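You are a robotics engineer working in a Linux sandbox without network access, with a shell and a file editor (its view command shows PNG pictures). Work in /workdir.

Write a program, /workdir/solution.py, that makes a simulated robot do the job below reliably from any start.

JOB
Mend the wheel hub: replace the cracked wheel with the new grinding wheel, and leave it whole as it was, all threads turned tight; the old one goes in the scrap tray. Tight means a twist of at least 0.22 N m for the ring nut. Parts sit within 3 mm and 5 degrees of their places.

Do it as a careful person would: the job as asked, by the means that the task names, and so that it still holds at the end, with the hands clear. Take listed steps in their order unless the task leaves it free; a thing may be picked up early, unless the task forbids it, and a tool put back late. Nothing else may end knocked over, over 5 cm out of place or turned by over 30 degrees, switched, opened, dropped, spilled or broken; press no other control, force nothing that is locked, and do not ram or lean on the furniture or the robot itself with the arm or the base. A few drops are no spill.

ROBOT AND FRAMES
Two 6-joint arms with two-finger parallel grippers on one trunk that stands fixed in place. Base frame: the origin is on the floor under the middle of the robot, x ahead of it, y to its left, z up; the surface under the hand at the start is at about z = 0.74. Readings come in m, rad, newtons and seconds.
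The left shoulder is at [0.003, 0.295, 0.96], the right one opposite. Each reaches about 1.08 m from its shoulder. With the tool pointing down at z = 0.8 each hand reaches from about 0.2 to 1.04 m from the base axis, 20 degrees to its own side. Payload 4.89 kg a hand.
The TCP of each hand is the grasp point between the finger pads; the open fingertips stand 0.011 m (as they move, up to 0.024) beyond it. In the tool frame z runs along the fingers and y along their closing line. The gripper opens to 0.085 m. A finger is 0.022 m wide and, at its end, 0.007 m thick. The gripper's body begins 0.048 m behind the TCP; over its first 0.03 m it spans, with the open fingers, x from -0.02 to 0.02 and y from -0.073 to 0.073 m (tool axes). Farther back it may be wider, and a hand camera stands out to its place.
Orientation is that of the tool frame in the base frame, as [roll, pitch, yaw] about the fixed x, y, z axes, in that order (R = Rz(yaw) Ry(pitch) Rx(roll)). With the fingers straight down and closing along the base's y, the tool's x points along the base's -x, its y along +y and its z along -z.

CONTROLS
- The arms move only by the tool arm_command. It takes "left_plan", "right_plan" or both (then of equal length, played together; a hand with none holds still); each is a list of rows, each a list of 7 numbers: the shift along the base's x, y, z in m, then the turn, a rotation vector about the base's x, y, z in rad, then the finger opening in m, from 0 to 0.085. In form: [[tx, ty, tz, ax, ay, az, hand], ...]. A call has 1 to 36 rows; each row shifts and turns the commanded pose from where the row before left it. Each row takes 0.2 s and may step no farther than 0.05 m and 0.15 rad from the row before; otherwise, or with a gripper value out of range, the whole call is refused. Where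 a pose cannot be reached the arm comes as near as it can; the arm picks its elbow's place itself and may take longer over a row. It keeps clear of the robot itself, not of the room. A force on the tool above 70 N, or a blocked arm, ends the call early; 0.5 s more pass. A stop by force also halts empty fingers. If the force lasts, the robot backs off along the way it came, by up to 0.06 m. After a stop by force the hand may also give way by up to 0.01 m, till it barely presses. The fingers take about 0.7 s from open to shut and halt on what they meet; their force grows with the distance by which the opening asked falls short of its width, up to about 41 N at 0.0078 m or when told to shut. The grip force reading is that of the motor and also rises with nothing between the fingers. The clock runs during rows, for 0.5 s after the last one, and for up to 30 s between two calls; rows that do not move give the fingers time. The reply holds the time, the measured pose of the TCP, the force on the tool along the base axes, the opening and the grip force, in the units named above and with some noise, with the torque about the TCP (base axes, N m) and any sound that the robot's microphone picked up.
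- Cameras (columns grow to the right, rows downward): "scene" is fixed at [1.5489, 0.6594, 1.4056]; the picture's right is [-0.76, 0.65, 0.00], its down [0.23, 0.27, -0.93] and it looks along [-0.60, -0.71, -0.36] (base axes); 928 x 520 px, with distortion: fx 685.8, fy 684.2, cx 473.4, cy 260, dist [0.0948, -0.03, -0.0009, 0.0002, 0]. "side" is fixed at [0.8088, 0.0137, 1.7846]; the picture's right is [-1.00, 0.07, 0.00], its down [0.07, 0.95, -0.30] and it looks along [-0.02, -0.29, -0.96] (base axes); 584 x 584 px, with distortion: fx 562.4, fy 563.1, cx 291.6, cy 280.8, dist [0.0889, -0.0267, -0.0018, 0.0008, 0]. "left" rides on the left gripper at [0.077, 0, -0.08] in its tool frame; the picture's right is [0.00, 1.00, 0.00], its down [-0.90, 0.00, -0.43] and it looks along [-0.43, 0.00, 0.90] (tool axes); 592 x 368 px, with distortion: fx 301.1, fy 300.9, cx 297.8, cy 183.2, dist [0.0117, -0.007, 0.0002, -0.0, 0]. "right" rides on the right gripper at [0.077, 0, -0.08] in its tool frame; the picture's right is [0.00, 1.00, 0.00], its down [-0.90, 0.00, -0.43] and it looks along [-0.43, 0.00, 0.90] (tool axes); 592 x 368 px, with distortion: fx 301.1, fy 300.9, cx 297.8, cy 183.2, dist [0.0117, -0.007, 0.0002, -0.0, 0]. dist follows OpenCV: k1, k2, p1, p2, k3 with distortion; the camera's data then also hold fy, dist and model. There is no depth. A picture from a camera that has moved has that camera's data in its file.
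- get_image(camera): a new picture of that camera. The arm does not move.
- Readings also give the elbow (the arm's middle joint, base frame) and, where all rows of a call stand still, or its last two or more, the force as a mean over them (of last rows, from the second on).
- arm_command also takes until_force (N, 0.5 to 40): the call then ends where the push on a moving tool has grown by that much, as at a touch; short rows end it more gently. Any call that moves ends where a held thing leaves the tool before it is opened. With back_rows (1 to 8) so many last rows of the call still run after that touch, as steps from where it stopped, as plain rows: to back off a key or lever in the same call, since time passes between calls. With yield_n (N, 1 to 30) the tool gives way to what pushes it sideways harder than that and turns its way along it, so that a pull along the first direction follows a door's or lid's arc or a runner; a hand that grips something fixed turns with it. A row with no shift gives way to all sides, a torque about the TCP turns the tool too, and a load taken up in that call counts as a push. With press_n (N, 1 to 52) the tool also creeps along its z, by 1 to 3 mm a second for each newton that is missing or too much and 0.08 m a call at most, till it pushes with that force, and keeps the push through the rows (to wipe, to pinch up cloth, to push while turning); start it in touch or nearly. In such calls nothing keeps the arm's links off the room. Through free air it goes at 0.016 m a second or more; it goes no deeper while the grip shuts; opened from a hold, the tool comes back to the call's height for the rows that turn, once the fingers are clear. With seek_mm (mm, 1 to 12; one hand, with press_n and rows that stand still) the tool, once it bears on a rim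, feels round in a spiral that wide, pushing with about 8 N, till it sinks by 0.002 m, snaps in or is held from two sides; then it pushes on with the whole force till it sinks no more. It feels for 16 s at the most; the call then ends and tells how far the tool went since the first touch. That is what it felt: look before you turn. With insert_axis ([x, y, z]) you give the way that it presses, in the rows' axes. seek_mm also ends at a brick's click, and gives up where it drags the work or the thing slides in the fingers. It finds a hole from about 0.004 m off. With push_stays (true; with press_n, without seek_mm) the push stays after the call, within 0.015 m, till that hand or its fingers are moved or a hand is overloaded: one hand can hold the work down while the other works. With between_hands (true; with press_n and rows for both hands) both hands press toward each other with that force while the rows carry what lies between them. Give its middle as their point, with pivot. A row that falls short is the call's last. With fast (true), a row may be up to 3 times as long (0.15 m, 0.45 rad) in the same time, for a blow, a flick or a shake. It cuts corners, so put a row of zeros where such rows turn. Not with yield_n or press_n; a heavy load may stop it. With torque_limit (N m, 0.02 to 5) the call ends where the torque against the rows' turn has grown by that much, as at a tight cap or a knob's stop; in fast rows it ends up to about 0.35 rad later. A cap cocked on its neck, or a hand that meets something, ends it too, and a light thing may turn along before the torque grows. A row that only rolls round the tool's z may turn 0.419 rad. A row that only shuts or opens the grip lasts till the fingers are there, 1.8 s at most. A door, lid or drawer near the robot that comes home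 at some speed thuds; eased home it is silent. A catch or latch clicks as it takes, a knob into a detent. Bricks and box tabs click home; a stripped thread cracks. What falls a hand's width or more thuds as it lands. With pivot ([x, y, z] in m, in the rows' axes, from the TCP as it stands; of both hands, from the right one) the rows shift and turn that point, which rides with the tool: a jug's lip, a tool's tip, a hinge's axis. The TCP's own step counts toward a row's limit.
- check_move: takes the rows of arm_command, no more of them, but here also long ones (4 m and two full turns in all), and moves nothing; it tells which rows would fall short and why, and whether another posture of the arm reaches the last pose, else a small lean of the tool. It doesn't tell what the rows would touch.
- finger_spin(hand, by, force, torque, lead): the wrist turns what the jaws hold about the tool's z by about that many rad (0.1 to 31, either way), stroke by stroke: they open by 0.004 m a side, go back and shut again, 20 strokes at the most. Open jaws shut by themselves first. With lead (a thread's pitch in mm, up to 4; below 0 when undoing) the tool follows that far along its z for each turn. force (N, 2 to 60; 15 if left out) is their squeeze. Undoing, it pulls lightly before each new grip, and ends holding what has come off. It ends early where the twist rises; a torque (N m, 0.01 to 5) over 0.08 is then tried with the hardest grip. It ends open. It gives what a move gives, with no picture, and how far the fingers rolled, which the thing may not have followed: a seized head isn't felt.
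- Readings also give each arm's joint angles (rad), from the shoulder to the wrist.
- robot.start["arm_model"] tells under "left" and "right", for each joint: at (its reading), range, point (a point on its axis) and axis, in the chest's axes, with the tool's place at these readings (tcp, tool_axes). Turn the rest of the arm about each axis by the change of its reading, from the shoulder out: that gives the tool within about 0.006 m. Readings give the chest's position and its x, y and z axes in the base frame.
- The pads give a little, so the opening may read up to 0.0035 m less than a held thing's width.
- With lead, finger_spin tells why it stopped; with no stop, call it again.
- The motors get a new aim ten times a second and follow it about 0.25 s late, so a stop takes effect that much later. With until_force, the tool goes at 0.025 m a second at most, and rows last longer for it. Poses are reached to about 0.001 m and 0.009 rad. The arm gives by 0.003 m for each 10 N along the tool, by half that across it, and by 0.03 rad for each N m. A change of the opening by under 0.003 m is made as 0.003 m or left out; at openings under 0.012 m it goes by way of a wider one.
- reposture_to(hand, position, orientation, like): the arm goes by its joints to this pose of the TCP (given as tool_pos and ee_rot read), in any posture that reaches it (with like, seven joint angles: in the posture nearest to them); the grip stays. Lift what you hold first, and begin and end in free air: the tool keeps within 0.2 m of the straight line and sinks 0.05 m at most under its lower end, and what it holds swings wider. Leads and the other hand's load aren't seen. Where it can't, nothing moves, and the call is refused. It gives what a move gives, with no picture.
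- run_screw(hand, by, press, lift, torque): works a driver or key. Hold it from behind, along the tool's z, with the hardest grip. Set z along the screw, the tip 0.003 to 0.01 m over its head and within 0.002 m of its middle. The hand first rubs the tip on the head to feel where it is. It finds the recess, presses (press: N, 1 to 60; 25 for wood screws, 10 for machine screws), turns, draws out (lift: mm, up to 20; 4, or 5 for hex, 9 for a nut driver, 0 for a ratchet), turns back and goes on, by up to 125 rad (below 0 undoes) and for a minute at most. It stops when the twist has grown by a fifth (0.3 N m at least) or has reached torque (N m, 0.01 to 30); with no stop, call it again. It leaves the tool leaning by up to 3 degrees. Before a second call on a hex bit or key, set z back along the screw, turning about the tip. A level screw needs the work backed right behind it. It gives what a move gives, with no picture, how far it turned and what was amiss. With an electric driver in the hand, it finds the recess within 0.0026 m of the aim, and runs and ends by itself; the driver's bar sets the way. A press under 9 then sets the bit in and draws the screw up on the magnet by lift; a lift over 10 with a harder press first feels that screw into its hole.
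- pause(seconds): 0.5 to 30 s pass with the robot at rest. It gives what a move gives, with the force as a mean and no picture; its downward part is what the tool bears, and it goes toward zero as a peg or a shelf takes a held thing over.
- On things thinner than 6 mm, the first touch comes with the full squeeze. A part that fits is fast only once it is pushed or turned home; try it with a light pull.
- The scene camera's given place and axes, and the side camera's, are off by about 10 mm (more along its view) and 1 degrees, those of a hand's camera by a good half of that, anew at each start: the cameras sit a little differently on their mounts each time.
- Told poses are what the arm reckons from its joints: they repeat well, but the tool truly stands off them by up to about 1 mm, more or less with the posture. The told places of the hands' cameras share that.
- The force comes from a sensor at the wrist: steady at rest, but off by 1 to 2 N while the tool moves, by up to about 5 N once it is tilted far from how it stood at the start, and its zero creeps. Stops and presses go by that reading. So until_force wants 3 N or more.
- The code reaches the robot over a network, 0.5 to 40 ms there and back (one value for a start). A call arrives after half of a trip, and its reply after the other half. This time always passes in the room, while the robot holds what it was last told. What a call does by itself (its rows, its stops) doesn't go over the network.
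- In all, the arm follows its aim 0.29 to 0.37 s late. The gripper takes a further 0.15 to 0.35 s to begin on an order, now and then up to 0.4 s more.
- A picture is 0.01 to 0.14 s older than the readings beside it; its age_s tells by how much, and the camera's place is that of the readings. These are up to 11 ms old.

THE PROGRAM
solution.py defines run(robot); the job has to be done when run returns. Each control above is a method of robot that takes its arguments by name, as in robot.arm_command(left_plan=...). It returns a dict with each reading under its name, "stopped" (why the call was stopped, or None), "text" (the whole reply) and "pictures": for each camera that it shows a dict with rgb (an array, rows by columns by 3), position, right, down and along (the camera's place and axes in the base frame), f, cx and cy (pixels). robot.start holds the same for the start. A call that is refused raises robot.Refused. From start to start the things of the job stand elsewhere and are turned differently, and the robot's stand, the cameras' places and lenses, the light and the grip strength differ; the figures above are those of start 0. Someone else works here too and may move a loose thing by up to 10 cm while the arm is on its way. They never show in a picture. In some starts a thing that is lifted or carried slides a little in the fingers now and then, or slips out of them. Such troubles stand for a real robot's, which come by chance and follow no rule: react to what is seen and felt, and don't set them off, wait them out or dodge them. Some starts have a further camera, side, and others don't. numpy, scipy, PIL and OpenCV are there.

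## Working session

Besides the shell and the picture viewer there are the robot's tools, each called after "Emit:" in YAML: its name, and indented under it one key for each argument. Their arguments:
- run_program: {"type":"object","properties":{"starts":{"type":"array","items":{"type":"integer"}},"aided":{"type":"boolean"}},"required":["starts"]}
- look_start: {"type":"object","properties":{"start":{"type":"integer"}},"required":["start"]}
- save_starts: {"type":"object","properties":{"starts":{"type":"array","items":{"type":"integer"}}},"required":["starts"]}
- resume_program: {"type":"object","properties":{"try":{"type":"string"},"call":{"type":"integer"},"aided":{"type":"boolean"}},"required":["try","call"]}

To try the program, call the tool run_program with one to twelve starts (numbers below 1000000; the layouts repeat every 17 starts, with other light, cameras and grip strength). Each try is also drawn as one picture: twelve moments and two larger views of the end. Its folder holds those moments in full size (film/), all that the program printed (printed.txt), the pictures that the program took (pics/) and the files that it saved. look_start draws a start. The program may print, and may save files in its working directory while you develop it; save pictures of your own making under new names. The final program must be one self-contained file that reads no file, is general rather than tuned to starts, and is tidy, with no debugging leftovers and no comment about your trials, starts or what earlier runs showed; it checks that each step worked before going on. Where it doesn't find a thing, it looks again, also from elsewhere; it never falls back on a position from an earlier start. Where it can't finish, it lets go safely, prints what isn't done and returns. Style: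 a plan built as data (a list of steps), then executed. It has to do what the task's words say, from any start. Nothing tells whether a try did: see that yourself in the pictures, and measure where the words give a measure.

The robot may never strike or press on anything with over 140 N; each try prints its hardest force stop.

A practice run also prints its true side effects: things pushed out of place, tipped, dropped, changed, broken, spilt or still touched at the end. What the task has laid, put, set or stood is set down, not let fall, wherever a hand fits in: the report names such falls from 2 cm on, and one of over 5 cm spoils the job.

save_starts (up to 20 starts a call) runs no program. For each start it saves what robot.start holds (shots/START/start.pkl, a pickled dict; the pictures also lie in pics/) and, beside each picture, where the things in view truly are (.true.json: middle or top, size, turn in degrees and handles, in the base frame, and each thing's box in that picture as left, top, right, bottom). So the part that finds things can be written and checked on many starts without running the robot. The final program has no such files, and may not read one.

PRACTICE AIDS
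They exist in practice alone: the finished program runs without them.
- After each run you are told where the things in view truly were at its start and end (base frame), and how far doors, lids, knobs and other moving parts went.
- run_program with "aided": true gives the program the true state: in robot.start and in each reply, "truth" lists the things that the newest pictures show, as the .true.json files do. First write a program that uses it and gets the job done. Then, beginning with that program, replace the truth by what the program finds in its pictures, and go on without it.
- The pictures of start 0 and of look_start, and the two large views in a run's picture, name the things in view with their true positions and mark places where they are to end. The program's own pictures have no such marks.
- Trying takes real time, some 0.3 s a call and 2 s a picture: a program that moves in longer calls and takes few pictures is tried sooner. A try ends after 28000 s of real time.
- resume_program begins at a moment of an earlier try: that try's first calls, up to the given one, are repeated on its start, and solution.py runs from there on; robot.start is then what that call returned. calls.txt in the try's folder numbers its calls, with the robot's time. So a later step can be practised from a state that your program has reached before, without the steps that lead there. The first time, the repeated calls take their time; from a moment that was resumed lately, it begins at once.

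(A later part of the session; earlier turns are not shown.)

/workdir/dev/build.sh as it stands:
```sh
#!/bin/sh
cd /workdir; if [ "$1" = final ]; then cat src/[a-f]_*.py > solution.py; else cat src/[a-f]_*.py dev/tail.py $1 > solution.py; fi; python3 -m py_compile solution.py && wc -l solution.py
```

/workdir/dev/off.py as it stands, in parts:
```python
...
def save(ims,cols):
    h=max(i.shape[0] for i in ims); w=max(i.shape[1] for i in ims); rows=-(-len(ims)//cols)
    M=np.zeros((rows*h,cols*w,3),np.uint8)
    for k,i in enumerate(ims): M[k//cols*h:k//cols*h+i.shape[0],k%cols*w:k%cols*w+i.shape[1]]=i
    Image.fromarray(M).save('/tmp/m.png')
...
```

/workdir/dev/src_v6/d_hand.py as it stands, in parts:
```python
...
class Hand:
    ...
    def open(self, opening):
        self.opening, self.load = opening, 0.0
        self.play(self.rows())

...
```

Emit:
run_program:
  starts: [2020,1000,1001,1003,1008,1009,1011,1013]
  aided: true

```text
start 2020: the program ran to its end; ended at 579 s after 376 calls; force stops 0; side effects: hub cap is still touched; picture: runs/051_start2020/film.png
truly, at the start (base frame, m): grinding wheel middle [0.933, 0.467, 0.807], turned -135.0 degrees; outer flange middle [0.771, 0.29, 0.834], turned -135.0 degrees; thrust washer middle [0.771, 0.29, 0.847], turned -135.0 degrees; ring nut middle [0.771, 0.29, 0.857], turned -135.0 degrees; nose cap middle [0.771, 0.29, 0.873], turned -135.0 degrees; cracked wheel middle [0.771, 0.29, 0.817], turned -135.0 degrees; hub tray top [0.594, 0.113, 0.744], turned -135.0 degrees; scrap tray middle [0.594, 0.113, 0.752], turned -135.0 degrees
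truly, at the end (base frame, m): grinding wheel middle [0.933, 0.467, 0.807], turned -135.0 degrees; outer flange middle [0.77, 0.29, 0.834], turned -140.0 degrees; thrust washer middle [0.771, 0.29, 0.847], turned -138.0 degrees; ring nut middle [0.771, 0.29, 0.857], turned -178.0 degrees; nose cap middle [0.771, 0.29, 0.873], turned -136.0 degrees; cracked wheel middle [0.771, 0.29, 0.817], turned -135.0 degrees; hub tray top [0.594, 0.113, 0.744], turned -135.0 degrees; scrap tray middle [0.594, 0.113, 0.752], turned -135.0 degrees; leaflet middle [0.864, 0.011, 0.873], turned -133.0 degrees
The nut slipped out of the fingers; looking for it.
The nut holds a twist of 0.40 N m.
The new wheel is on, the hub is whole and tight, and the old wheel is in the tray.

start 1000: the program ran to its end; ended at 621 s after 403 calls; force stops 0; side effects: hub cap is still touched; picture: runs/051_start1000/film.png
truly, at the start (base frame, m): grinding wheel middle [0.933, 0.467, 0.807], turned -135.0 degrees; outer flange middle [0.771, 0.29, 0.834], turned -135.0 degrees; thrust washer middle [0.771, 0.29, 0.847], turned -135.0 degrees; ring nut middle [0.771, 0.29, 0.857], turned -135.0 degrees; nose cap middle [0.771, 0.29, 0.873], turned -135.0 degrees; cracked wheel middle [0.771, 0.29, 0.817], turned -135.0 degrees; hub tray top [0.594, 0.113, 0.744], turned -135.0 degrees; scrap tray middle [0.594, 0.113, 0.752], turned -135.0 degrees
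truly, at the end (base frame, m): grinding wheel middle [0.933, 0.467, 0.807], turned -135.0 degrees; outer flange middle [0.771, 0.29, 0.834], turned -141.0 degrees; thrust washer middle [0.77, 0.29, 0.847], turned -135.0 degrees; ring nut middle [0.771, 0.29, 0.857], turned -174.0 degrees; nose cap middle [0.771, 0.29, 0.873], turned -147.0 degrees; cracked wheel middle [0.771, 0.29, 0.817], turned -135.0 degrees; hub tray top [0.594, 0.113, 0.744], turned -135.0 degrees; scrap tray middle [0.594, 0.113, 0.752], turned -135.0 degrees; leaflet middle [0.864, 0.011, 0.873], turned -133.0 degrees
The nut slipped out of the fingers; looking for it.
The nut holds a twist of 0.39 N m.
The new wheel is on, the hub is whole and tight, and the old wheel is in the tray.

start 1001: the program ran to its end; ended at 611 s after 423 calls; force stops 0; side effects: hub cap is still touched; picture: runs/051_start1001/film.png
truly, at the start (base frame, m): grinding wheel middle [0.969, 0.431, 0.807], turned -135.0 degrees; outer flange middle [0.806, 0.255, 0.834], turned -135.0 degrees; thrust washer middle [0.806, 0.255, 0.847], turned -135.0 degrees; ring nut middle [0.806, 0.255, 0.857], turned -135.0 degrees; nose cap middle [0.806, 0.255, 0.873], turned -135.0 degrees; cracked wheel middle [0.806, 0.255, 0.817], turned -135.0 degrees; hub tray top [0.629, 0.078, 0.744], turned -135.0 degrees; scrap tray middle [0.629, 0.078, 0.752], turned -135.0 degrees
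truly, at the end (base frame, m): grinding wheel middle [0.969, 0.431, 0.807], turned -135.0 degrees; outer flange middle [0.806, 0.255, 0.834], turned -139.0 degrees; thrust washer middle [0.807, 0.255, 0.847], turned -134.0 degrees; ring nut middle [0.806, 0.255, 0.857], turned -168.0 degrees; nose cap middle [0.806, 0.255, 0.873], turned -135.0 degrees; cracked wheel middle [0.806, 0.255, 0.817], turned -135.0 degrees; hub tray top [0.629, 0.078, 0.744], turned -135.0 degrees; leaflet middle [1.02, 0.099, 0.873], turned -132.0 degrees; scrap tray middle [0.629, 0.078, 0.752], turned -135.0 degrees
The washer slipped out of the fingers; looking for it.
The nut holds a twist of 0.60 N m.
The new wheel is on, the hub is whole and tight, and the old wheel is in the tray.

start 1003: the program ran to its end; ended at 545 s after 364 calls; force stops 0; side effects: hub cap is still touched; picture: runs/051_start1003/film.png
truly, at the start (base frame, m): grinding wheel middle [1.09, -0.28, 0.807], turned -180.0 degrees; outer flange middle [0.85, -0.29, 0.834], turned -180.0 degrees; thrust washer middle [0.85, -0.29, 0.847], turned -180.0 degrees; ring nut middle [0.85, -0.29, 0.857], turned -180.0 degrees; nose cap middle [0.85, -0.29, 0.873], turned -180.0 degrees; cracked wheel middle [0.85, -0.29, 0.817], turned -180.0 degrees; hub tray top [0.6, -0.29, 0.744], turned -180.0 degrees; scrap tray middle [0.6, -0.29, 0.752], turned -180.0 degrees; leaflet middle [0.784, -0.525, 0.873], turned -177.0 degrees
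truly, at the end (base frame, m): grinding wheel middle [1.09, -0.28, 0.807], turned -180.0 degrees; outer flange middle [0.85, -0.289, 0.834], turned -180.0 degrees; thrust washer middle [0.85, -0.29, 0.847], turned 180.0 degrees; ring nut middle [0.85, -0.29, 0.857], turned 110.0 degrees; nose cap middle [0.85, -0.29, 0.873], turned 179.0 degrees; cracked wheel middle [0.85, -0.29, 0.817], turned -180.0 degrees; hub tray top [0.6, -0.29, 0.744], turned -180.0 degrees; leaflet middle [0.784, -0.525, 0.873], turned -177.0 degrees; scrap tray middle [0.6, -0.29, 0.752], turned -180.0 degrees
The nut holds a twist of 0.39 N m.
The new wheel is on, the hub is whole and tight, and the old wheel is in the tray.

start 1008: the program ran to its end; ended at 554 s after 353 calls; force stops 0; side effects: hub cap is still touched; picture: runs/051_start1008/film.png
truly, at the start (base frame, m): grinding wheel middle [1.04, -0.23, 0.807], turned -180.0 degrees; outer flange middle [0.8, -0.24, 0.834], turned -180.0 degrees; thrust washer middle [0.8, -0.24, 0.847], turned -180.0 degrees; ring nut middle [0.8, -0.24, 0.857], turned -180.0 degrees; nose cap middle [0.8, -0.24, 0.873], turned -180.0 degrees; cracked wheel middle [0.8, -0.24, 0.817], turned -180.0 degrees; hub tray top [0.55, -0.24, 0.744], turned -180.0 degrees; leaflet middle [0.758, -0.491, 0.873], turned 175.0 degrees; scrap tray middle [0.55, -0.24, 0.752], turned -180.0 degrees
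truly, at the end (base frame, m): grinding wheel middle [1.04, -0.23, 0.807], turned -180.0 degrees; outer flange middle [0.8, -0.24, 0.834], turned 174.0 degrees; thrust washer middle [0.8, -0.24, 0.847], turned -180.0 degrees; ring nut middle [0.8, -0.24, 0.857], turned 108.0 degrees; nose cap middle [0.8, -0.24, 0.873], turned 165.0 degrees; cracked wheel middle [0.8, -0.24, 0.817], turned -180.0 degrees; hub tray top [0.55, -0.24, 0.744], turned -180.0 degrees; leaflet middle [0.758, -0.491, 0.873], turned 175.0 degrees; scrap tray middle [0.55, -0.24, 0.752], turned -180.0 degrees
The nut holds a twist of 0.40 N m.
The new wheel is on, the hub is whole and tight, and the old wheel is in the tray.

start 1009: the program ran to its end; ended at 530 s after 329 calls; force stops 0; side effects: hub cap is still touched; picture: runs/051_start1009/film.png
truly, at the start (base frame, m): grinding wheel middle [1.04, -0.33, 0.807], turned -180.0 degrees; outer flange middle [0.8, -0.34, 0.834], turned -180.0 degrees; thrust washer middle [0.8, -0.34, 0.847], turned -180.0 degrees; ring nut middle [0.8, -0.34, 0.857], turned -180.0 degrees; nose cap middle [0.8, -0.34, 0.873], turned -180.0 degrees; cracked wheel middle [0.8, -0.34, 0.817], turned -180.0 degrees; hub tray top [0.55, -0.34, 0.744], turned -180.0 degrees; leaflet middle [0.863, -0.591, 0.873], turned -173.0 degrees; scrap tray middle [0.55, -0.34, 0.752], turned -180.0 degrees
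truly, at the end (base frame, m): grinding wheel middle [1.04, -0.33, 0.807], turned -180.0 degrees; outer flange middle [0.8, -0.34, 0.834], turned -180.0 degrees; thrust washer middle [0.801, -0.34, 0.847], turned 179.0 degrees; ring nut middle [0.8, -0.34, 0.857], turned 114.0 degrees; nose cap middle [0.8, -0.34, 0.873], turned 180.0 degrees; cracked wheel middle [0.8, -0.34, 0.817], turned -180.0 degrees; hub tray top [0.55, -0.34, 0.744], turned -180.0 degrees; leaflet middle [0.863, -0.591, 0.873], turned -173.0 degrees; scrap tray middle [0.55, -0.34, 0.752], turned -180.0 degrees
The nut holds a twist of 0.39 N m.
The new wheel is on, the hub is whole and tight, and the old wheel is in the tray.

start 1011: the program ran to its end; ended at 555 s after 364 calls; force stops 0; side effects: hub cap is still touched; picture: runs/051_start1011/film.png
truly, at the start (base frame, m): grinding wheel middle [1.09, -0.28, 0.807], turned -180.0 degrees; outer flange middle [0.85, -0.29, 0.834], turned -180.0 degrees; thrust washer middle [0.85, -0.29, 0.847], turned -180.0 degrees; ring nut middle [0.85, -0.29, 0.857], turned -180.0 degrees; nose cap middle [0.85, -0.29, 0.873], turned -180.0 degrees; cracked wheel middle [0.85, -0.29, 0.817], turned -180.0 degrees; hub tray top [0.6, -0.29, 0.744], turned -180.0 degrees; leaflet middle [0.749, -0.518, 0.873], turned -178.0 degrees; scrap tray middle [0.6, -0.29, 0.752], turned -180.0 degrees
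truly, at the end (base frame, m): grinding wheel middle [1.09, -0.28, 0.807], turned -180.0 degrees; outer flange middle [0.851, -0.29, 0.834], turned -180.0 degrees; thrust washer middle [0.85, -0.29, 0.847], turned 180.0 degrees; ring nut middle [0.85, -0.29, 0.857], turned 112.0 degrees; nose cap middle [0.85, -0.29, 0.873], turned -180.0 degrees; cracked wheel middle [0.85, -0.29, 0.817], turned -180.0 degrees; hub tray top [0.6, -0.29, 0.744], turned -180.0 degrees; leaflet middle [0.749, -0.518, 0.873], turned -178.0 degrees; scrap tray middle [0.6, -0.29, 0.752], turned -180.0 degrees
The nut holds a twist of 0.39 N m.
The new wheel is on, the hub is whole and tight, and the old wheel is in the tray.

start 1013: the program ran to its end; ended at 586 s after 396 calls; force stops 0; side effects: hub cap is still touched; picture: runs/051_start1013/film.png
truly, at the start (base frame, m): grinding wheel middle [1.09, -0.18, 0.807], turned -180.0 degrees; outer flange middle [0.85, -0.19, 0.834], turned -180.0 degrees; thrust washer middle [0.85, -0.19, 0.847], turned -180.0 degrees; ring nut middle [0.85, -0.19, 0.857], turned -180.0 degrees; nose cap middle [0.85, -0.19, 0.873], turned -180.0 degrees; cracked wheel middle [0.85, -0.19, 0.817], turned -180.0 degrees; hub tray top [0.6, -0.19, 0.744], turned -180.0 degrees; scrap tray middle [0.6, -0.19, 0.752], turned -180.0 degrees
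truly, at the end (base frame, m): grinding wheel middle [1.09, -0.18, 0.807], turned -180.0 degrees; outer flange middle [0.85, -0.189, 0.834], turned -151.0 degrees; thrust washer middle [0.851, -0.19, 0.847], turned 180.0 degrees; ring nut middle [0.85, -0.19, 0.857], turned 110.0 degrees; nose cap middle [0.85, -0.19, 0.873], turned -180.0 degrees; cracked wheel middle [0.85, -0.19, 0.817], turned -180.0 degrees; hub tray top [0.6, -0.19, 0.744], turned -180.0 degrees; leaflet middle [0.829, -0.448, 0.873], turned 178.0 degrees; scrap tray middle [0.6, -0.19, 0.752], turned -180.0 degrees
The nut holds a twist of 0.41 N m.
The new wheel is on, the hub is whole and tight, and the old wheel is in the tray.
```

```bash
cd /workdir; python3 dev/sum.py 051 | grep -v -E "refind|NOREACH|EMPTY" | grep -v "lean 0.0 room 0.00[3-9]" | cut -c1-170
```

```text
## 051_start1000
  INJECT cap along -0.383 across 0.096
  INJECT nut along -0.432 across -0.137
  INJECT washer along -0.529 across 0.078
  INJECT flange along -0.508 across -0.075
    INJECT-GRIP flange lean 0.0 room 0.0559
    INJECT-GRIP washer lean 0.0 room 0.0482
    INJECT-GRIP nut lean 0.0 room 0.0278
    INJECT-GRIP nut lean 0.0 room 0.0261
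    INJECT-GRIP cap lean 0.0 room 0.0215
## 051_start1001
  INJECT nut along -0.496 across -0.028
  INJECT washer along -0.482 across -0.107
    INJECT-GRIP flange lean 0.0 room 0.0424
    INJECT-GRIP washer lean 0.0 room 0.0481
    INJECT-GRIP nut lean 0.0 room 0.0481
    INJECT-GRIP cap lean 0.0 room 0.0423
## 051_start1003
  INJECT nut along -0.496 across -0.012
  INJECT washer along -0.437 across -0.118
    INJECT-GRIP flange lean 0.0 room 0.0473
    INJECT-GRIP washer lean 0.0 room 0.0423
    INJECT-GRIP nut lean 0.0 room 0.048
    INJECT-GRIP cap lean 0.0 room 0.038
## 051_start1008
  INJECT nut along -0.484 across -0.013
  INJECT washer along -0.431 across -0.138
    INJECT-GRIP flange lean 0.0 room 0.047
    INJECT-GRIP washer lean 0.0 room 0.0255
    INJECT-GRIP nut lean 0.0 room 0.0483
    INJECT-GRIP cap lean 0.0 room 0.0435
## 051_start1009
  INJECT washer along -0.435 across -0.155
    INJECT-GRIP flange lean 0.0 room 0.0549
    INJECT-GRIP washer lean 0.0 room 0.0249
    INJECT-GRIP nut lean 0.0 room 0.0367
    INJECT-GRIP cap lean 0.0 room 0.0425
## 051_start1011
  INJECT nut along -0.485 across -0.029
  INJECT washer along -0.477 across -0.138
  INJECT flange along -0.529 across 0.038
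    INJECT-GRIP flange lean 0.0 room 0.0563
  put the flange on 277.7 open<grasp<pick_up                 p=[ 0.3204 -0.2738  0.7726] F=[-5.9, -0.3, 17.9] Tz=0.05 w=0.044    
    INJECT-GRIP washer lean 0.0 room 0.0423
    INJECT-GRIP nut lean 0.0 room 0.0487
    INJECT-GRIP cap lean 0.0 room 0.0407
## 051_start1013
  INJECT nut along -0.49 across -0.036
  INJECT washer along -0.428 across -0.122
  INJECT flange along -0.527 across 0.036
    INJECT-GRIP flange lean 0.0 room 0.0555
    INJECT-GRIP flange lean 0.0 room 0.0213
    INJECT-GRIP washer lean 0.0 room 0.0394
    INJECT-GRIP nut lean 0.0 room 0.0495
  set the nut on the thread 402.9 open<grasp<pick_up                 p=[ 0.3626 -0.2462  0.7658] F=[-5.3, -1.2, 16.6] Tz=-0.07 w=0.0412    
    INJECT-GRIP cap lean 0.0 room 0.0424
## 051_start2020
  INJECT nut along -0.488 across -0.041
    INJECT-GRIP nut lean 0.0 room 0.0457
  INJECT washer along -0.442 across -0.141
  INJECT flange along -0.527 across 0.025
    INJECT-GRIP flange lean 0.0 room 0.0558
    INJECT-GRIP washer lean 0.0 room 0.0364
    INJECT-GRIP nut lean 0.0 room 0.041
    INJECT-GRIP cap lean 0.0 room 0.0414
```

```bash
cd /workdir; rm -rf dev/src_v7; cp -r src dev/src_v7; dev/build.sh final; grep -c -i -E "truth|pickle|_log|inject" solution.py; md5sum solution.py
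```

```text
1914 solution.py
0
0699ff22f0e41ecd6e578d6dd0a872f4  solution.py
```

Emit:
run_program:
  starts: [3006,3007,3008,3009,3010,3011,3012,3013,3014,3015,3016,3017]

```text
start 3006: the program ran to its end; ended at 719 s after 455 calls; force stops 0; side effects: none; picture: runs/052_start3006/film.png
truly, at the start (base frame, m): grinding wheel middle [0.933, 0.467, 0.807], turned -135.0 degrees; outer flange middle [0.771, 0.29, 0.834], turned -135.0 degrees; thrust washer middle [0.771, 0.29, 0.847], turned -135.0 degrees; ring nut middle [0.771, 0.29, 0.857], turned -135.0 degrees; nose cap middle [0.771, 0.29, 0.873], turned -135.0 degrees; cracked wheel middle [0.771, 0.29, 0.817], turned -135.0 degrees; hub tray top [0.594, 0.113, 0.744], turned -135.0 degrees; scrap tray middle [0.594, 0.113, 0.752], turned -135.0 degrees
truly, at the end (base frame, m): grinding wheel middle [0.771, 0.29, 0.817], turned -143.0 degrees; outer flange middle [0.77, 0.29, 0.834], turned -136.0 degrees; thrust washer middle [0.771, 0.29, 0.847], turned -135.0 degrees; ring nut middle [0.771, 0.29, 0.857], turned -146.0 degrees; nose cap middle [0.771, 0.29, 0.873], turned -135.0 degrees; cracked wheel middle [0.606, 0.108, 0.751], turned -168.0 degrees; hub tray top [0.594, 0.113, 0.744], turned -135.0 degrees; scrap tray middle [0.594, 0.113, 0.752], turned -135.0 degrees; leaflet middle [0.864, 0.011, 0.873], turned -133.0 degrees
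The nut holds a twist of 0.40 N m.
The new wheel is on, the hub is whole and tight, and the old wheel is in the tray.

start 3007: the program ran to its end; ended at 688 s after 466 calls; force stops 0; side effects: none; picture: runs/052_start3007/film.png
truly, at the start (base frame, m): grinding wheel middle [0.969, 0.431, 0.807], turned -135.0 degrees; outer flange middle [0.806, 0.255, 0.834], turned -135.0 degrees; thrust washer middle [0.806, 0.255, 0.847], turned -135.0 degrees; ring nut middle [0.806, 0.255, 0.857], turned -135.0 degrees; nose cap middle [0.806, 0.255, 0.873], turned -135.0 degrees; cracked wheel middle [0.806, 0.255, 0.817], turned -135.0 degrees; hub tray top [0.629, 0.078, 0.744], turned -135.0 degrees; scrap tray middle [0.629, 0.078, 0.752], turned -135.0 degrees
truly, at the end (base frame, m): grinding wheel middle [0.806, 0.255, 0.817], turned -143.0 degrees; outer flange middle [0.807, 0.254, 0.834], turned -164.0 degrees; thrust washer middle [0.807, 0.255, 0.847], turned -136.0 degrees; ring nut middle [0.806, 0.255, 0.857], turned -179.0 degrees; nose cap middle [0.806, 0.255, 0.873], turned -135.0 degrees; cracked wheel middle [0.641, 0.083, 0.751], turned -117.0 degrees; hub tray top [0.629, 0.078, 0.744], turned -135.0 degrees; scrap tray middle [0.629, 0.078, 0.752], turned -135.0 degrees; leaflet middle [1.02, 0.099, 0.873], turned -132.0 degrees
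The nut holds a twist of 0.66 N m.
The new wheel is on, the hub is whole and tight, and the old wheel is in the tray.

start 3008: the program ran to its end; ended at 661 s after 440 calls; force stops 0; side effects: none; picture: runs/052_start3008/film.png
truly, at the start (base frame, m): grinding wheel middle [1.04, -0.28, 0.807], turned -180.0 degrees; outer flange middle [0.8, -0.29, 0.834], turned -180.0 degrees; thrust washer middle [0.8, -0.29, 0.847], turned -180.0 degrees; ring nut middle [0.8, -0.29, 0.857], turned -180.0 degrees; nose cap middle [0.8, -0.29, 0.873], turned -180.0 degrees; cracked wheel middle [0.8, -0.29, 0.817], turned -180.0 degrees; hub tray top [0.55, -0.29, 0.744], turned -180.0 degrees; scrap tray middle [0.55, -0.29, 0.752], turned -180.0 degrees
truly, at the end (base frame, m): grinding wheel middle [0.8, -0.29, 0.817], turned 172.0 degrees; outer flange middle [0.8, -0.289, 0.834], turned 179.0 degrees; thrust washer middle [0.8, -0.289, 0.847], turned 180.0 degrees; ring nut middle [0.8, -0.29, 0.857], turned 110.0 degrees; nose cap middle [0.8, -0.29, 0.873], turned 180.0 degrees; cracked wheel middle [0.561, -0.289, 0.751], turned -147.0 degrees; hub tray top [0.55, -0.29, 0.744], turned -180.0 degrees; scrap tray middle [0.55, -0.29, 0.752], turned -180.0 degrees; leaflet middle [0.882, -0.529, 0.873], turned 175.0 degrees
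The nut holds a twist of 0.41 N m.
The new wheel is on, the hub is whole and tight, and the old wheel is in the tray.

start 3009: the program ran to its end; ended at 641 s after 425 calls; force stops 0; side effects: none; picture: runs/052_start3009/film.png
truly, at the start (base frame, m): grinding wheel middle [1.09, -0.28, 0.807], turned -180.0 degrees; outer flange middle [0.85, -0.29, 0.834], turned -180.0 degrees; thrust washer middle [0.85, -0.29, 0.847], turned -180.0 degrees; ring nut middle [0.85, -0.29, 0.857], turned -180.0 degrees; nose cap middle [0.85, -0.29, 0.873], turned -180.0 degrees; cracked wheel middle [0.85, -0.29, 0.817], turned -180.0 degrees; hub tray top [0.6, -0.29, 0.744], turned -180.0 degrees; scrap tray middle [0.6, -0.29, 0.752], turned -180.0 degrees; leaflet middle [0.784, -0.525, 0.873], turned -177.0 degrees
truly, at the end (base frame, m): grinding wheel middle [0.85, -0.29, 0.817], turned 165.0 degrees; outer flange middle [0.85, -0.29, 0.834], turned 180.0 degrees; thrust washer middle [0.85, -0.29, 0.847], turned 180.0 degrees; ring nut middle [0.85, -0.29, 0.857], turned 107.0 degrees; nose cap middle [0.85, -0.29, 0.873], turned 179.0 degrees; cracked wheel middle [0.612, -0.298, 0.751], turned 180.0 degrees; hub tray top [0.6, -0.29, 0.744], turned -180.0 degrees; scrap tray middle [0.6, -0.29, 0.752], turned -180.0 degrees; leaflet middle [0.784, -0.525, 0.873], turned -177.0 degrees
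The nut holds a twist of 0.51 N m.
The new wheel is on, the hub is whole and tight, and the old wheel is in the tray.

start 3010: the program ran to its end; ended at 1026 s after 628 calls; force stops 0; side effects: none; picture: runs/052_start3010/film.png
truly, at the start (base frame, m): grinding wheel middle [1.09, -0.23, 0.807], turned -180.0 degrees; outer flange middle [0.85, -0.24, 0.834], turned -180.0 degrees; thrust washer middle [0.85, -0.24, 0.847], turned -180.0 degrees; ring nut middle [0.85, -0.24, 0.857], turned -180.0 degrees; nose cap middle [0.85, -0.24, 0.873], turned -180.0 degrees; cracked wheel middle [0.85, -0.24, 0.817], turned -180.0 degrees; hub tray top [0.6, -0.24, 0.744], turned -180.0 degrees
truly, at the end (base frame, m): grinding wheel middle [0.851, -0.239, 0.817], turned 164.0 degrees; outer flange middle [0.85, -0.24, 0.834], turned -180.0 degrees; thrust washer middle [0.85, -0.24, 0.847], turned 179.0 degrees; ring nut middle [0.85, -0.24, 0.857], turned 104.0 degrees; nose cap middle [0.85, -0.24, 0.873], turned -180.0 degrees; cracked wheel middle [0.608, -0.246, 0.751], turned -178.0 degrees; hub tray top [0.6, -0.24, 0.744], turned -180.0 degrees; scrap tray middle [0.6, -0.24, 0.752], turned -180.0 degrees; leaflet middle [0.95, -0.489, 0.873], turned -172.0 degrees
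The washer slipped out of the fingers; looking for it.
The washer slipped out of the fingers; looking for it.
The nut holds a twist of 0.51 N m.
The new wheel is on, the hub is whole and tight, and the old wheel is in the tray.

start 3011: the program ran to its end; ended at 670 s after 430 calls; force stops 0; side effects: none; picture: runs/052_start3011/film.png
truly, at the start (base frame, m): grinding wheel middle [1.04, -0.23, 0.807], turned -180.0 degrees; outer flange middle [0.8, -0.24, 0.834], turned -180.0 degrees; thrust washer middle [0.8, -0.24, 0.847], turned -180.0 degrees; ring nut middle [0.8, -0.24, 0.857], turned 180.0 degrees; nose cap middle [0.8, -0.24, 0.873], turned -180.0 degrees; cracked wheel middle [0.8, -0.24, 0.817], turned 180.0 degrees; hub tray top [0.55, -0.24, 0.744], turned -180.0 degrees
truly, at the end (base frame, m): grinding wheel middle [0.8, -0.24, 0.817], turned 169.0 degrees; outer flange middle [0.8, -0.24, 0.834], turned 179.0 degrees; thrust washer middle [0.8, -0.239, 0.847], turned 180.0 degrees; ring nut middle [0.8, -0.24, 0.857], turned 114.0 degrees; nose cap middle [0.8, -0.24, 0.873], turned -180.0 degrees; cracked wheel middle [0.562, -0.237, 0.751], turned -134.0 degrees; hub tray top [0.55, -0.24, 0.744], turned -180.0 degrees; scrap tray middle [0.55, -0.24, 0.752], turned -180.0 degrees; leaflet middle [0.869, -0.487, 0.873], turned -179.0 degrees
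The nut holds a twist of 0.39 N m.
The new wheel is on, the hub is whole and tight, and the old wheel is in the tray.

start 3012: the program ran to its end; ended at 671 s after 420 calls; force stops 0; side effects: none; picture: runs/052_start3012/film.png
truly, at the start (base frame, m): grinding wheel middle [0.969, 0.431, 0.807], turned -135.0 degrees; outer flange middle [0.806, 0.255, 0.834], turned -135.0 degrees; thrust washer middle [0.806, 0.255, 0.847], turned -135.0 degrees; ring nut middle [0.806, 0.255, 0.857], turned -135.0 degrees; nose cap middle [0.806, 0.255, 0.873], turned -135.0 degrees; cracked wheel middle [0.806, 0.255, 0.817], turned -135.0 degrees; hub tray top [0.629, 0.078, 0.744], turned -135.0 degrees; scrap tray middle [0.629, 0.078, 0.752], turned -135.0 degrees
truly, at the end (base frame, m): grinding wheel middle [0.806, 0.255, 0.817], turned -143.0 degrees; outer flange middle [0.806, 0.255, 0.834], turned -135.0 degrees; thrust washer middle [0.806, 0.255, 0.847], turned -135.0 degrees; ring nut middle [0.806, 0.255, 0.857], turned -170.0 degrees; nose cap middle [0.806, 0.255, 0.873], turned -135.0 degrees; cracked wheel middle [0.64, 0.082, 0.751], turned -117.0 degrees; hub tray top [0.629, 0.078, 0.744], turned -135.0 degrees; scrap tray middle [0.629, 0.078, 0.752], turned -135.0 degrees; leaflet middle [0.938, 0.017, 0.873], turned -138.0 degrees
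The nut holds a twist of 0.40 N m.
The new wheel is on, the hub is whole and tight, and the old wheel is in the tray.

start 3013: the program ran to its end; ended at 703 s after 452 calls; force stops 0; side effects: none; picture: runs/052_start3013/film.png
truly, at the start (base frame, m): grinding wheel middle [1.04, -0.23, 0.807], turned -180.0 degrees; outer flange middle [0.8, -0.24, 0.834], turned -180.0 degrees; thrust washer middle [0.8, -0.24, 0.847], turned -180.0 degrees; ring nut middle [0.8, -0.24, 0.857], turned -180.0 degrees; nose cap middle [0.8, -0.24, 0.873], turned -180.0 degrees; cracked wheel middle [0.8, -0.24, 0.817], turned -180.0 degrees; hub tray top [0.55, -0.24, 0.744], turned -180.0 degrees; scrap tray middle [0.55, -0.24, 0.752], turned -180.0 degrees; leaflet middle [0.84, -0.503, 0.873], turned -173.0 degrees
truly, at the end (base frame, m): grinding wheel middle [0.8, -0.24, 0.817], turned 172.0 degrees; outer flange middle [0.8, -0.24, 0.834], turned 179.0 degrees; thrust washer middle [0.8, -0.24, 0.847], turned 174.0 degrees; ring nut middle [0.8, -0.24, 0.857], turned 104.0 degrees; nose cap middle [0.8, -0.24, 0.873], turned 165.0 degrees; cracked wheel middle [0.561, -0.249, 0.751], turned -179.0 degrees; hub tray top [0.55, -0.24, 0.744], turned -180.0 degrees; scrap tray middle [0.55, -0.24, 0.752], turned -180.0 degrees; leaflet middle [0.84, -0.503, 0.873], turned -173.0 degrees
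The washer slipped out of the fingers; looking for it.
The nut holds a twist of 0.41 N m.
The new wheel is on, the hub is whole and tight, and the old wheel is in the tray.

start 3014: the program ran to its end; ended at 643 s after 428 calls; force stops 0; side effects: none; picture: runs/052_start3014/film.png
truly, at the start (base frame, m): grinding wheel middle [1.04, -0.23, 0.807], turned -180.0 degrees; outer flange middle [0.8, -0.24, 0.834], turned -180.0 degrees; thrust washer middle [0.8, -0.24, 0.847], turned -180.0 degrees; ring nut middle [0.8, -0.24, 0.857], turned 180.0 degrees; nose cap middle [0.8, -0.24, 0.873], turned -180.0 degrees; cracked wheel middle [0.8, -0.24, 0.817], turned 180.0 degrees; hub tray top [0.55, -0.24, 0.744], turned -180.0 degrees; leaflet middle [0.758, -0.492, 0.873], turned 175.0 degrees; scrap tray middle [0.55, -0.24, 0.752], turned -180.0 degrees
truly, at the end (base frame, m): grinding wheel middle [0.8, -0.24, 0.817], turned 172.0 degrees; outer flange middle [0.8, -0.24, 0.834], turned -179.0 degrees; thrust washer middle [0.801, -0.24, 0.847], turned -180.0 degrees; ring nut middle [0.8, -0.24, 0.857], turned 112.0 degrees; nose cap middle [0.8, -0.24, 0.873], turned 179.0 degrees; cracked wheel middle [0.558, -0.246, 0.751], turned -173.0 degrees; hub tray top [0.55, -0.24, 0.744], turned 180.0 degrees; scrap tray middle [0.55, -0.24, 0.752], turned 180.0 degrees; leaflet middle [0.758, -0.492, 0.873], turned 175.0 degrees
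The nut holds a twist of 0.39 N m.
The new wheel is on, the hub is whole and tight, and the old wheel is in the tray.

start 3015: the program ran to its end; ended at 664 s after 435 calls; force stops 0; side effects: none; picture: runs/052_start3015/film.png
truly, at the start (base frame, m): grinding wheel middle [1.04, -0.33, 0.807], turned -180.0 degrees; outer flange middle [0.8, -0.34, 0.834], turned -180.0 degrees; thrust washer middle [0.8, -0.34, 0.847], turned -180.0 degrees; ring nut middle [0.8, -0.34, 0.857], turned -180.0 degrees; nose cap middle [0.8, -0.34, 0.873], turned -180.0 degrees; cracked wheel middle [0.8, -0.34, 0.817], turned -180.0 degrees; hub tray top [0.55, -0.34, 0.744], turned -180.0 degrees; scrap tray middle [0.55, -0.34, 0.752], turned -180.0 degrees
truly, at the end (base frame, m): grinding wheel middle [0.8, -0.34, 0.817], turned 171.0 degrees; outer flange middle [0.8, -0.339, 0.834], turned 180.0 degrees; thrust washer middle [0.8, -0.34, 0.847], turned -180.0 degrees; ring nut middle [0.8, -0.34, 0.857], turned 114.0 degrees; nose cap middle [0.8, -0.34, 0.873], turned 179.0 degrees; cracked wheel middle [0.559, -0.348, 0.751], turned 178.0 degrees; hub tray top [0.55, -0.34, 0.744], turned -180.0 degrees; scrap tray middle [0.55, -0.34, 0.752], turned -180.0 degrees; leaflet middle [0.863, -0.591, 0.873], turned -173.0 degrees
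The nut holds a twist of 0.40 N m.
The new wheel is on, the hub is whole and tight, and the old wheel is in the tray.

start 3016: the program ran to its end; ended at 678 s after 442 calls; force stops 0; side effects: none; picture: runs/052_start3016/film.png
truly, at the start (base frame, m): grinding wheel middle [1.09, -0.28, 0.807], turned -180.0 degrees; outer flange middle [0.85, -0.29, 0.834], turned -180.0 degrees; thrust washer middle [0.85, -0.29, 0.847], turned -180.0 degrees; ring nut middle [0.85, -0.29, 0.857], turned -180.0 degrees; nose cap middle [0.85, -0.29, 0.873], turned -180.0 degrees; cracked wheel middle [0.85, -0.29, 0.817], turned -180.0 degrees; hub tray top [0.6, -0.29, 0.744], turned -180.0 degrees; scrap tray middle [0.6, -0.29, 0.752], turned -180.0 degrees; leaflet middle [0.825, -0.533, 0.873], turned -176.0 degrees
truly, at the end (base frame, m): grinding wheel middle [0.85, -0.29, 0.817], turned 164.0 degrees; outer flange middle [0.85, -0.29, 0.834], turned 174.0 degrees; thrust washer middle [0.851, -0.289, 0.847], turned 179.0 degrees; ring nut middle [0.85, -0.29, 0.857], turned 107.0 degrees; nose cap middle [0.85, -0.29, 0.873], turned -180.0 degrees; cracked wheel middle [0.608, -0.295, 0.751], turned 180.0 degrees; hub tray top [0.6, -0.29, 0.744], turned -180.0 degrees; scrap tray middle [0.6, -0.29, 0.752], turned -180.0 degrees; leaflet middle [0.825, -0.533, 0.873], turned -176.0 degrees
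The nut holds a twist of 0.40 N m.
The new wheel is on, the hub is whole and tight, and the old wheel is in the tray.

start 3017: the program ran to its end; ended at 650 s after 420 calls; force stops 0; side effects: none; picture: runs/052_start3017/film.png
truly, at the start (base frame, m): grinding wheel middle [1.09, -0.28, 0.807], turned -180.0 degrees; outer flange middle [0.85, -0.29, 0.834], turned -180.0 degrees; thrust washer middle [0.85, -0.29, 0.847], turned -180.0 degrees; ring nut middle [0.85, -0.29, 0.857], turned -180.0 degrees; nose cap middle [0.85, -0.29, 0.873], turned -180.0 degrees; cracked wheel middle [0.85, -0.29, 0.817], turned -180.0 degrees; hub tray top [0.6, -0.29, 0.744], turned -180.0 degrees; leaflet middle [0.749, -0.518, 0.873], turned -178.0 degrees; scrap tray middle [0.6, -0.29, 0.752], turned -180.0 degrees
truly, at the end (base frame, m): grinding wheel middle [0.85, -0.29, 0.817], turned 165.0 degrees; outer flange middle [0.85, -0.29, 0.834], turned -180.0 degrees; thrust washer middle [0.85, -0.29, 0.847], turned 180.0 degrees; ring nut middle [0.85, -0.29, 0.857], turned 107.0 degrees; nose cap middle [0.85, -0.29, 0.873], turned -180.0 degrees; cracked wheel middle [0.61, -0.288, 0.751], turned -131.0 degrees; hub tray top [0.6, -0.29, 0.744], turned -180.0 degrees; scrap tray middle [0.6, -0.29, 0.752], turned -180.0 degrees; leaflet middle [0.749, -0.518, 0.873], turned -178.0 degrees
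The nut holds a twist of 0.40 N m.
The new wheel is on, the hub is whole and tight, and the old wheel is in the tray.
```

```bash
cd /workdir; rm -f /tmp/m.png; python3 - <<'EOF'
import glob
from PIL import Image, ImageDraw
ps=sorted(glob.glob('runs/052_start3010/pics/*_right.png'))
print(len(ps))
sel=ps[7:]
W,H=370,230
M=Image.new('RGB',(W*5,H*((len(sel)+4)//5)))
for i,p in enumerate(sel):
    im=Image.open(p).convert('RGB').resize((W,H)); ImageDraw.Draw(im).text((4,4),p.split('/')[-1],fill=(255,255,0))
    M.paste(im,(W*(i%5),H*(i//5)))
M.save('/tmp/m.png')
EOF
```

```text
57
```

View /tmp/m.png

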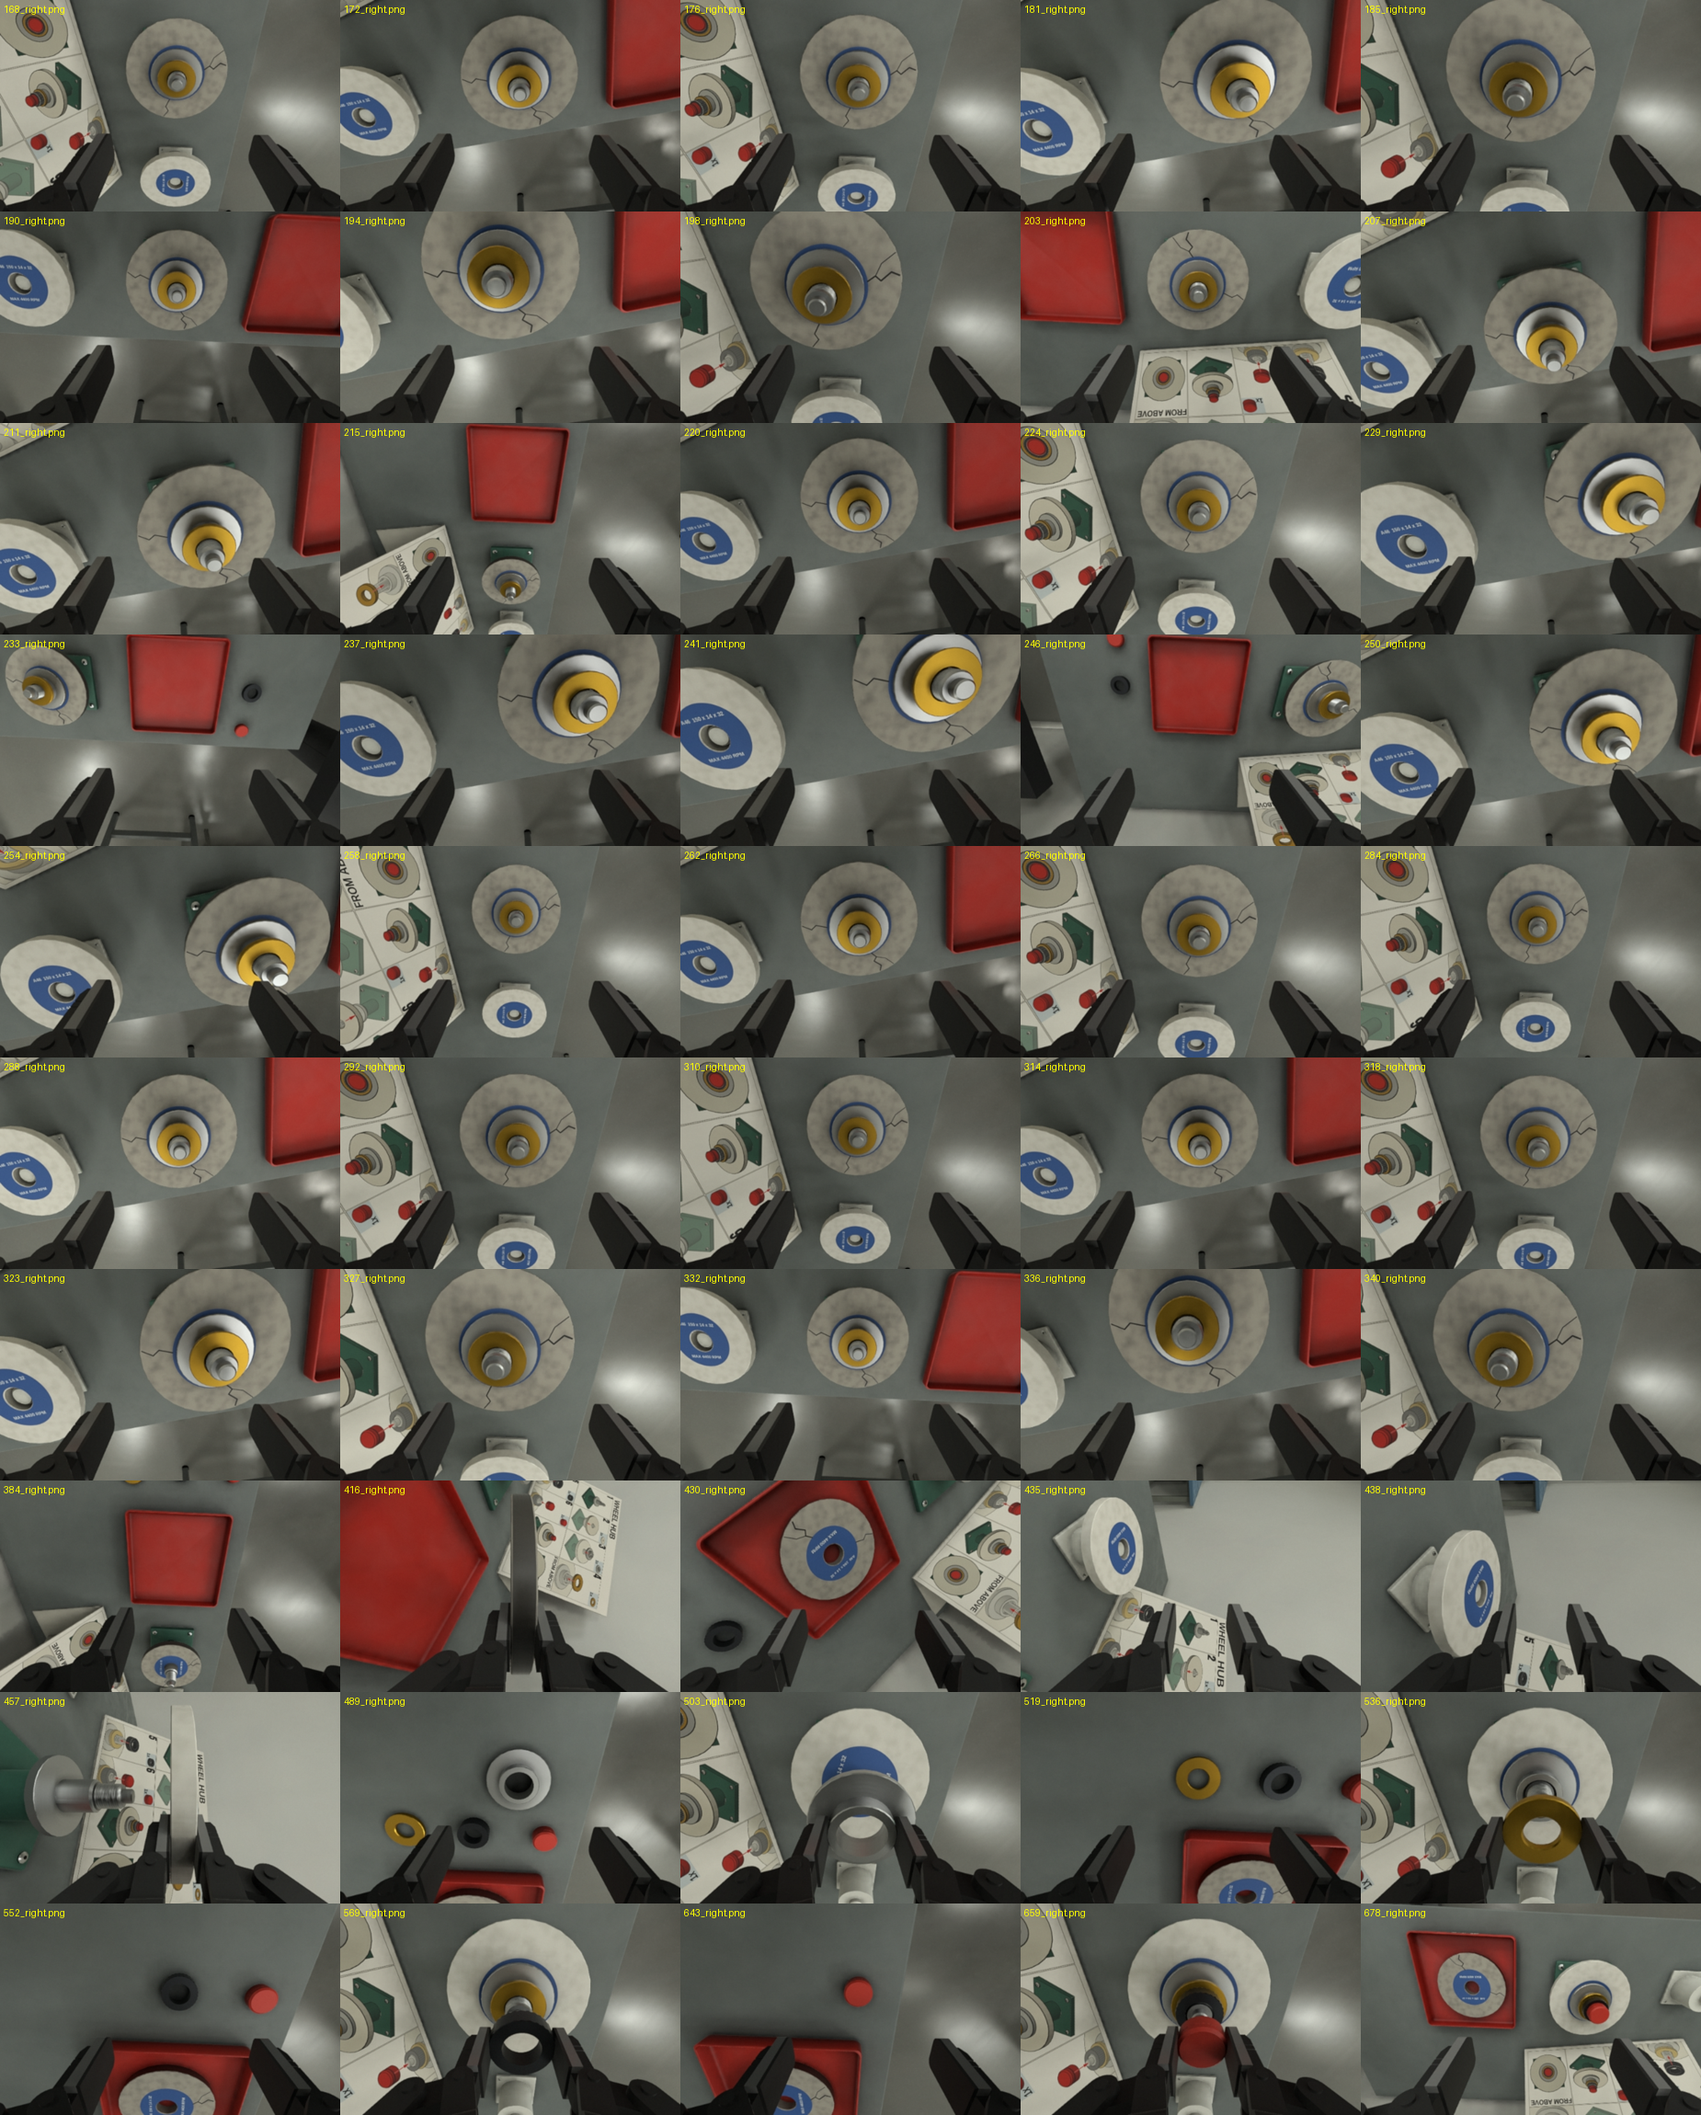

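```bash
cd /workdir; cat dev/off.py; cat runs/052_start3010/pics/172_right.json | head -c 700; echo; ls runs/052_start3010/pics/*_right.png | head -8; cat runs/052_start3010/printed.txt
```

```text
import sys,json,glob,time,pickle,os
import numpy as np, cv2
from PIL import Image
np.set_printoptions(precision=4,suppress=True,linewidth=200)
import types
S=types.ModuleType('S'); sys.modules['S']=S
exec(''.join(open(f).read() for f in sorted(glob.glob('/workdir/src/[a-e]_*.py'))),S.__dict__)
from S import *
def load(f):
    d=json.load(open(f[:-4]+'.json')); d['rgb']=np.array(Image.open(f).convert('RGB')); return d
def draw(v,shape,foot,lean=(0,0),sc=2,crop=None,img=None):
    im=img if img is not None else cv2.resize(np.clip(v.soft*1.3*(0.6+0.4*v.clear[...,None]),0,255).astype(np.uint8),None,fx=sc,fy=sc,interpolation=cv2.INTER_CUBIC)
    _,px,_,sh=outline(v,shape,np.array(foot),48,turn([*lean,0]))
    for p in px[sh]: cv2.circle(im,tuple(np.rint((p+.5)*sc-.5).astype(int)),1,(0,255,0),-1)
    if crop:
        c=px.mean(0)*sc; im=np.pad(im,((crop,crop),(crop,crop),(0,0)))[int(c[1])+crop//2:int(c[1])+crop//2+crop,int(c[0])+crop//2:int(c[0])+crop//2+crop]
    return np.ascontiguousarray(im)
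def save(ims,cols):
    h=max(i.shape[0] for i in ims); w=max(i.shape[1] for i in ims); rows=-(-len(ims)//cols)
    M=np.zeros((rows*h,cols*w,3),np.uint8)
    for k,i in enumerate(ims): M[k//cols*h:k//cols*h+i.shape[0],k%cols*w:k%cols*w+i.shape[1]]=i
    Image.fromarray(M).save('/tmp/m.png')
def truth(f):
    T=json.load(open(f)); T=T['things'] if isinstance(T,dict) else T
    return {t['name']:t for t in T}
class Rb: pass
_st=pickle.load(open('/workdir/shots/0/start.pkl','rb'))
def getlook(f):
    d=pickle.load(open(f,'rb')); r=Rb(); r.start=_st; h=Hand(r,d['side']); h.reply=d['reply']; h.mount=d['mount']; h.camera_place,h.camera_axes=d['cam']
    T=d['truth'] or []; T=T['things'] if isinstance(T,dict) else T
    return h,h.view(d['picture']),{t['name']:t for t in T},d
NAMES={'outer flange':FLANGE,'thrust washer':WASHER,'ring nut':NUT,'nose cap':CAP}
{"position": [0.8347, -0.3129, 1.0445], "right": [-0.976, 0.2179, -0.0014], "down": [0.1959, 0.8801, 0.4324], "along": [0.0955, 0.4217, -0.9017], "f": 301.1, "cx": 297.8, "cy": 183.2, "fy": 300.9, "dist": [0.0117, -0.007, 0.0002, -0.0, 0], "model": "radial", "age_s": 0.045}
runs/052_start3010/pics/000_right.png
runs/052_start3010/pics/014_right.png
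runs/052_start3010/pics/018_right.png
runs/052_start3010/pics/023_right.png
runs/052_start3010/pics/027_right.png
runs/052_start3010/pics/033_right.png
runs/052_start3010/pics/036_right.png
runs/052_start3010/pics/168_right.png
The washer slipped out of the fingers; looking for it.
The washer slipped out of the fingers; looking for it.
The nut holds a twist of 0.51 N m.
The new wheel is on, the hub is whole and tight, and the old wheel is in the tray.
```

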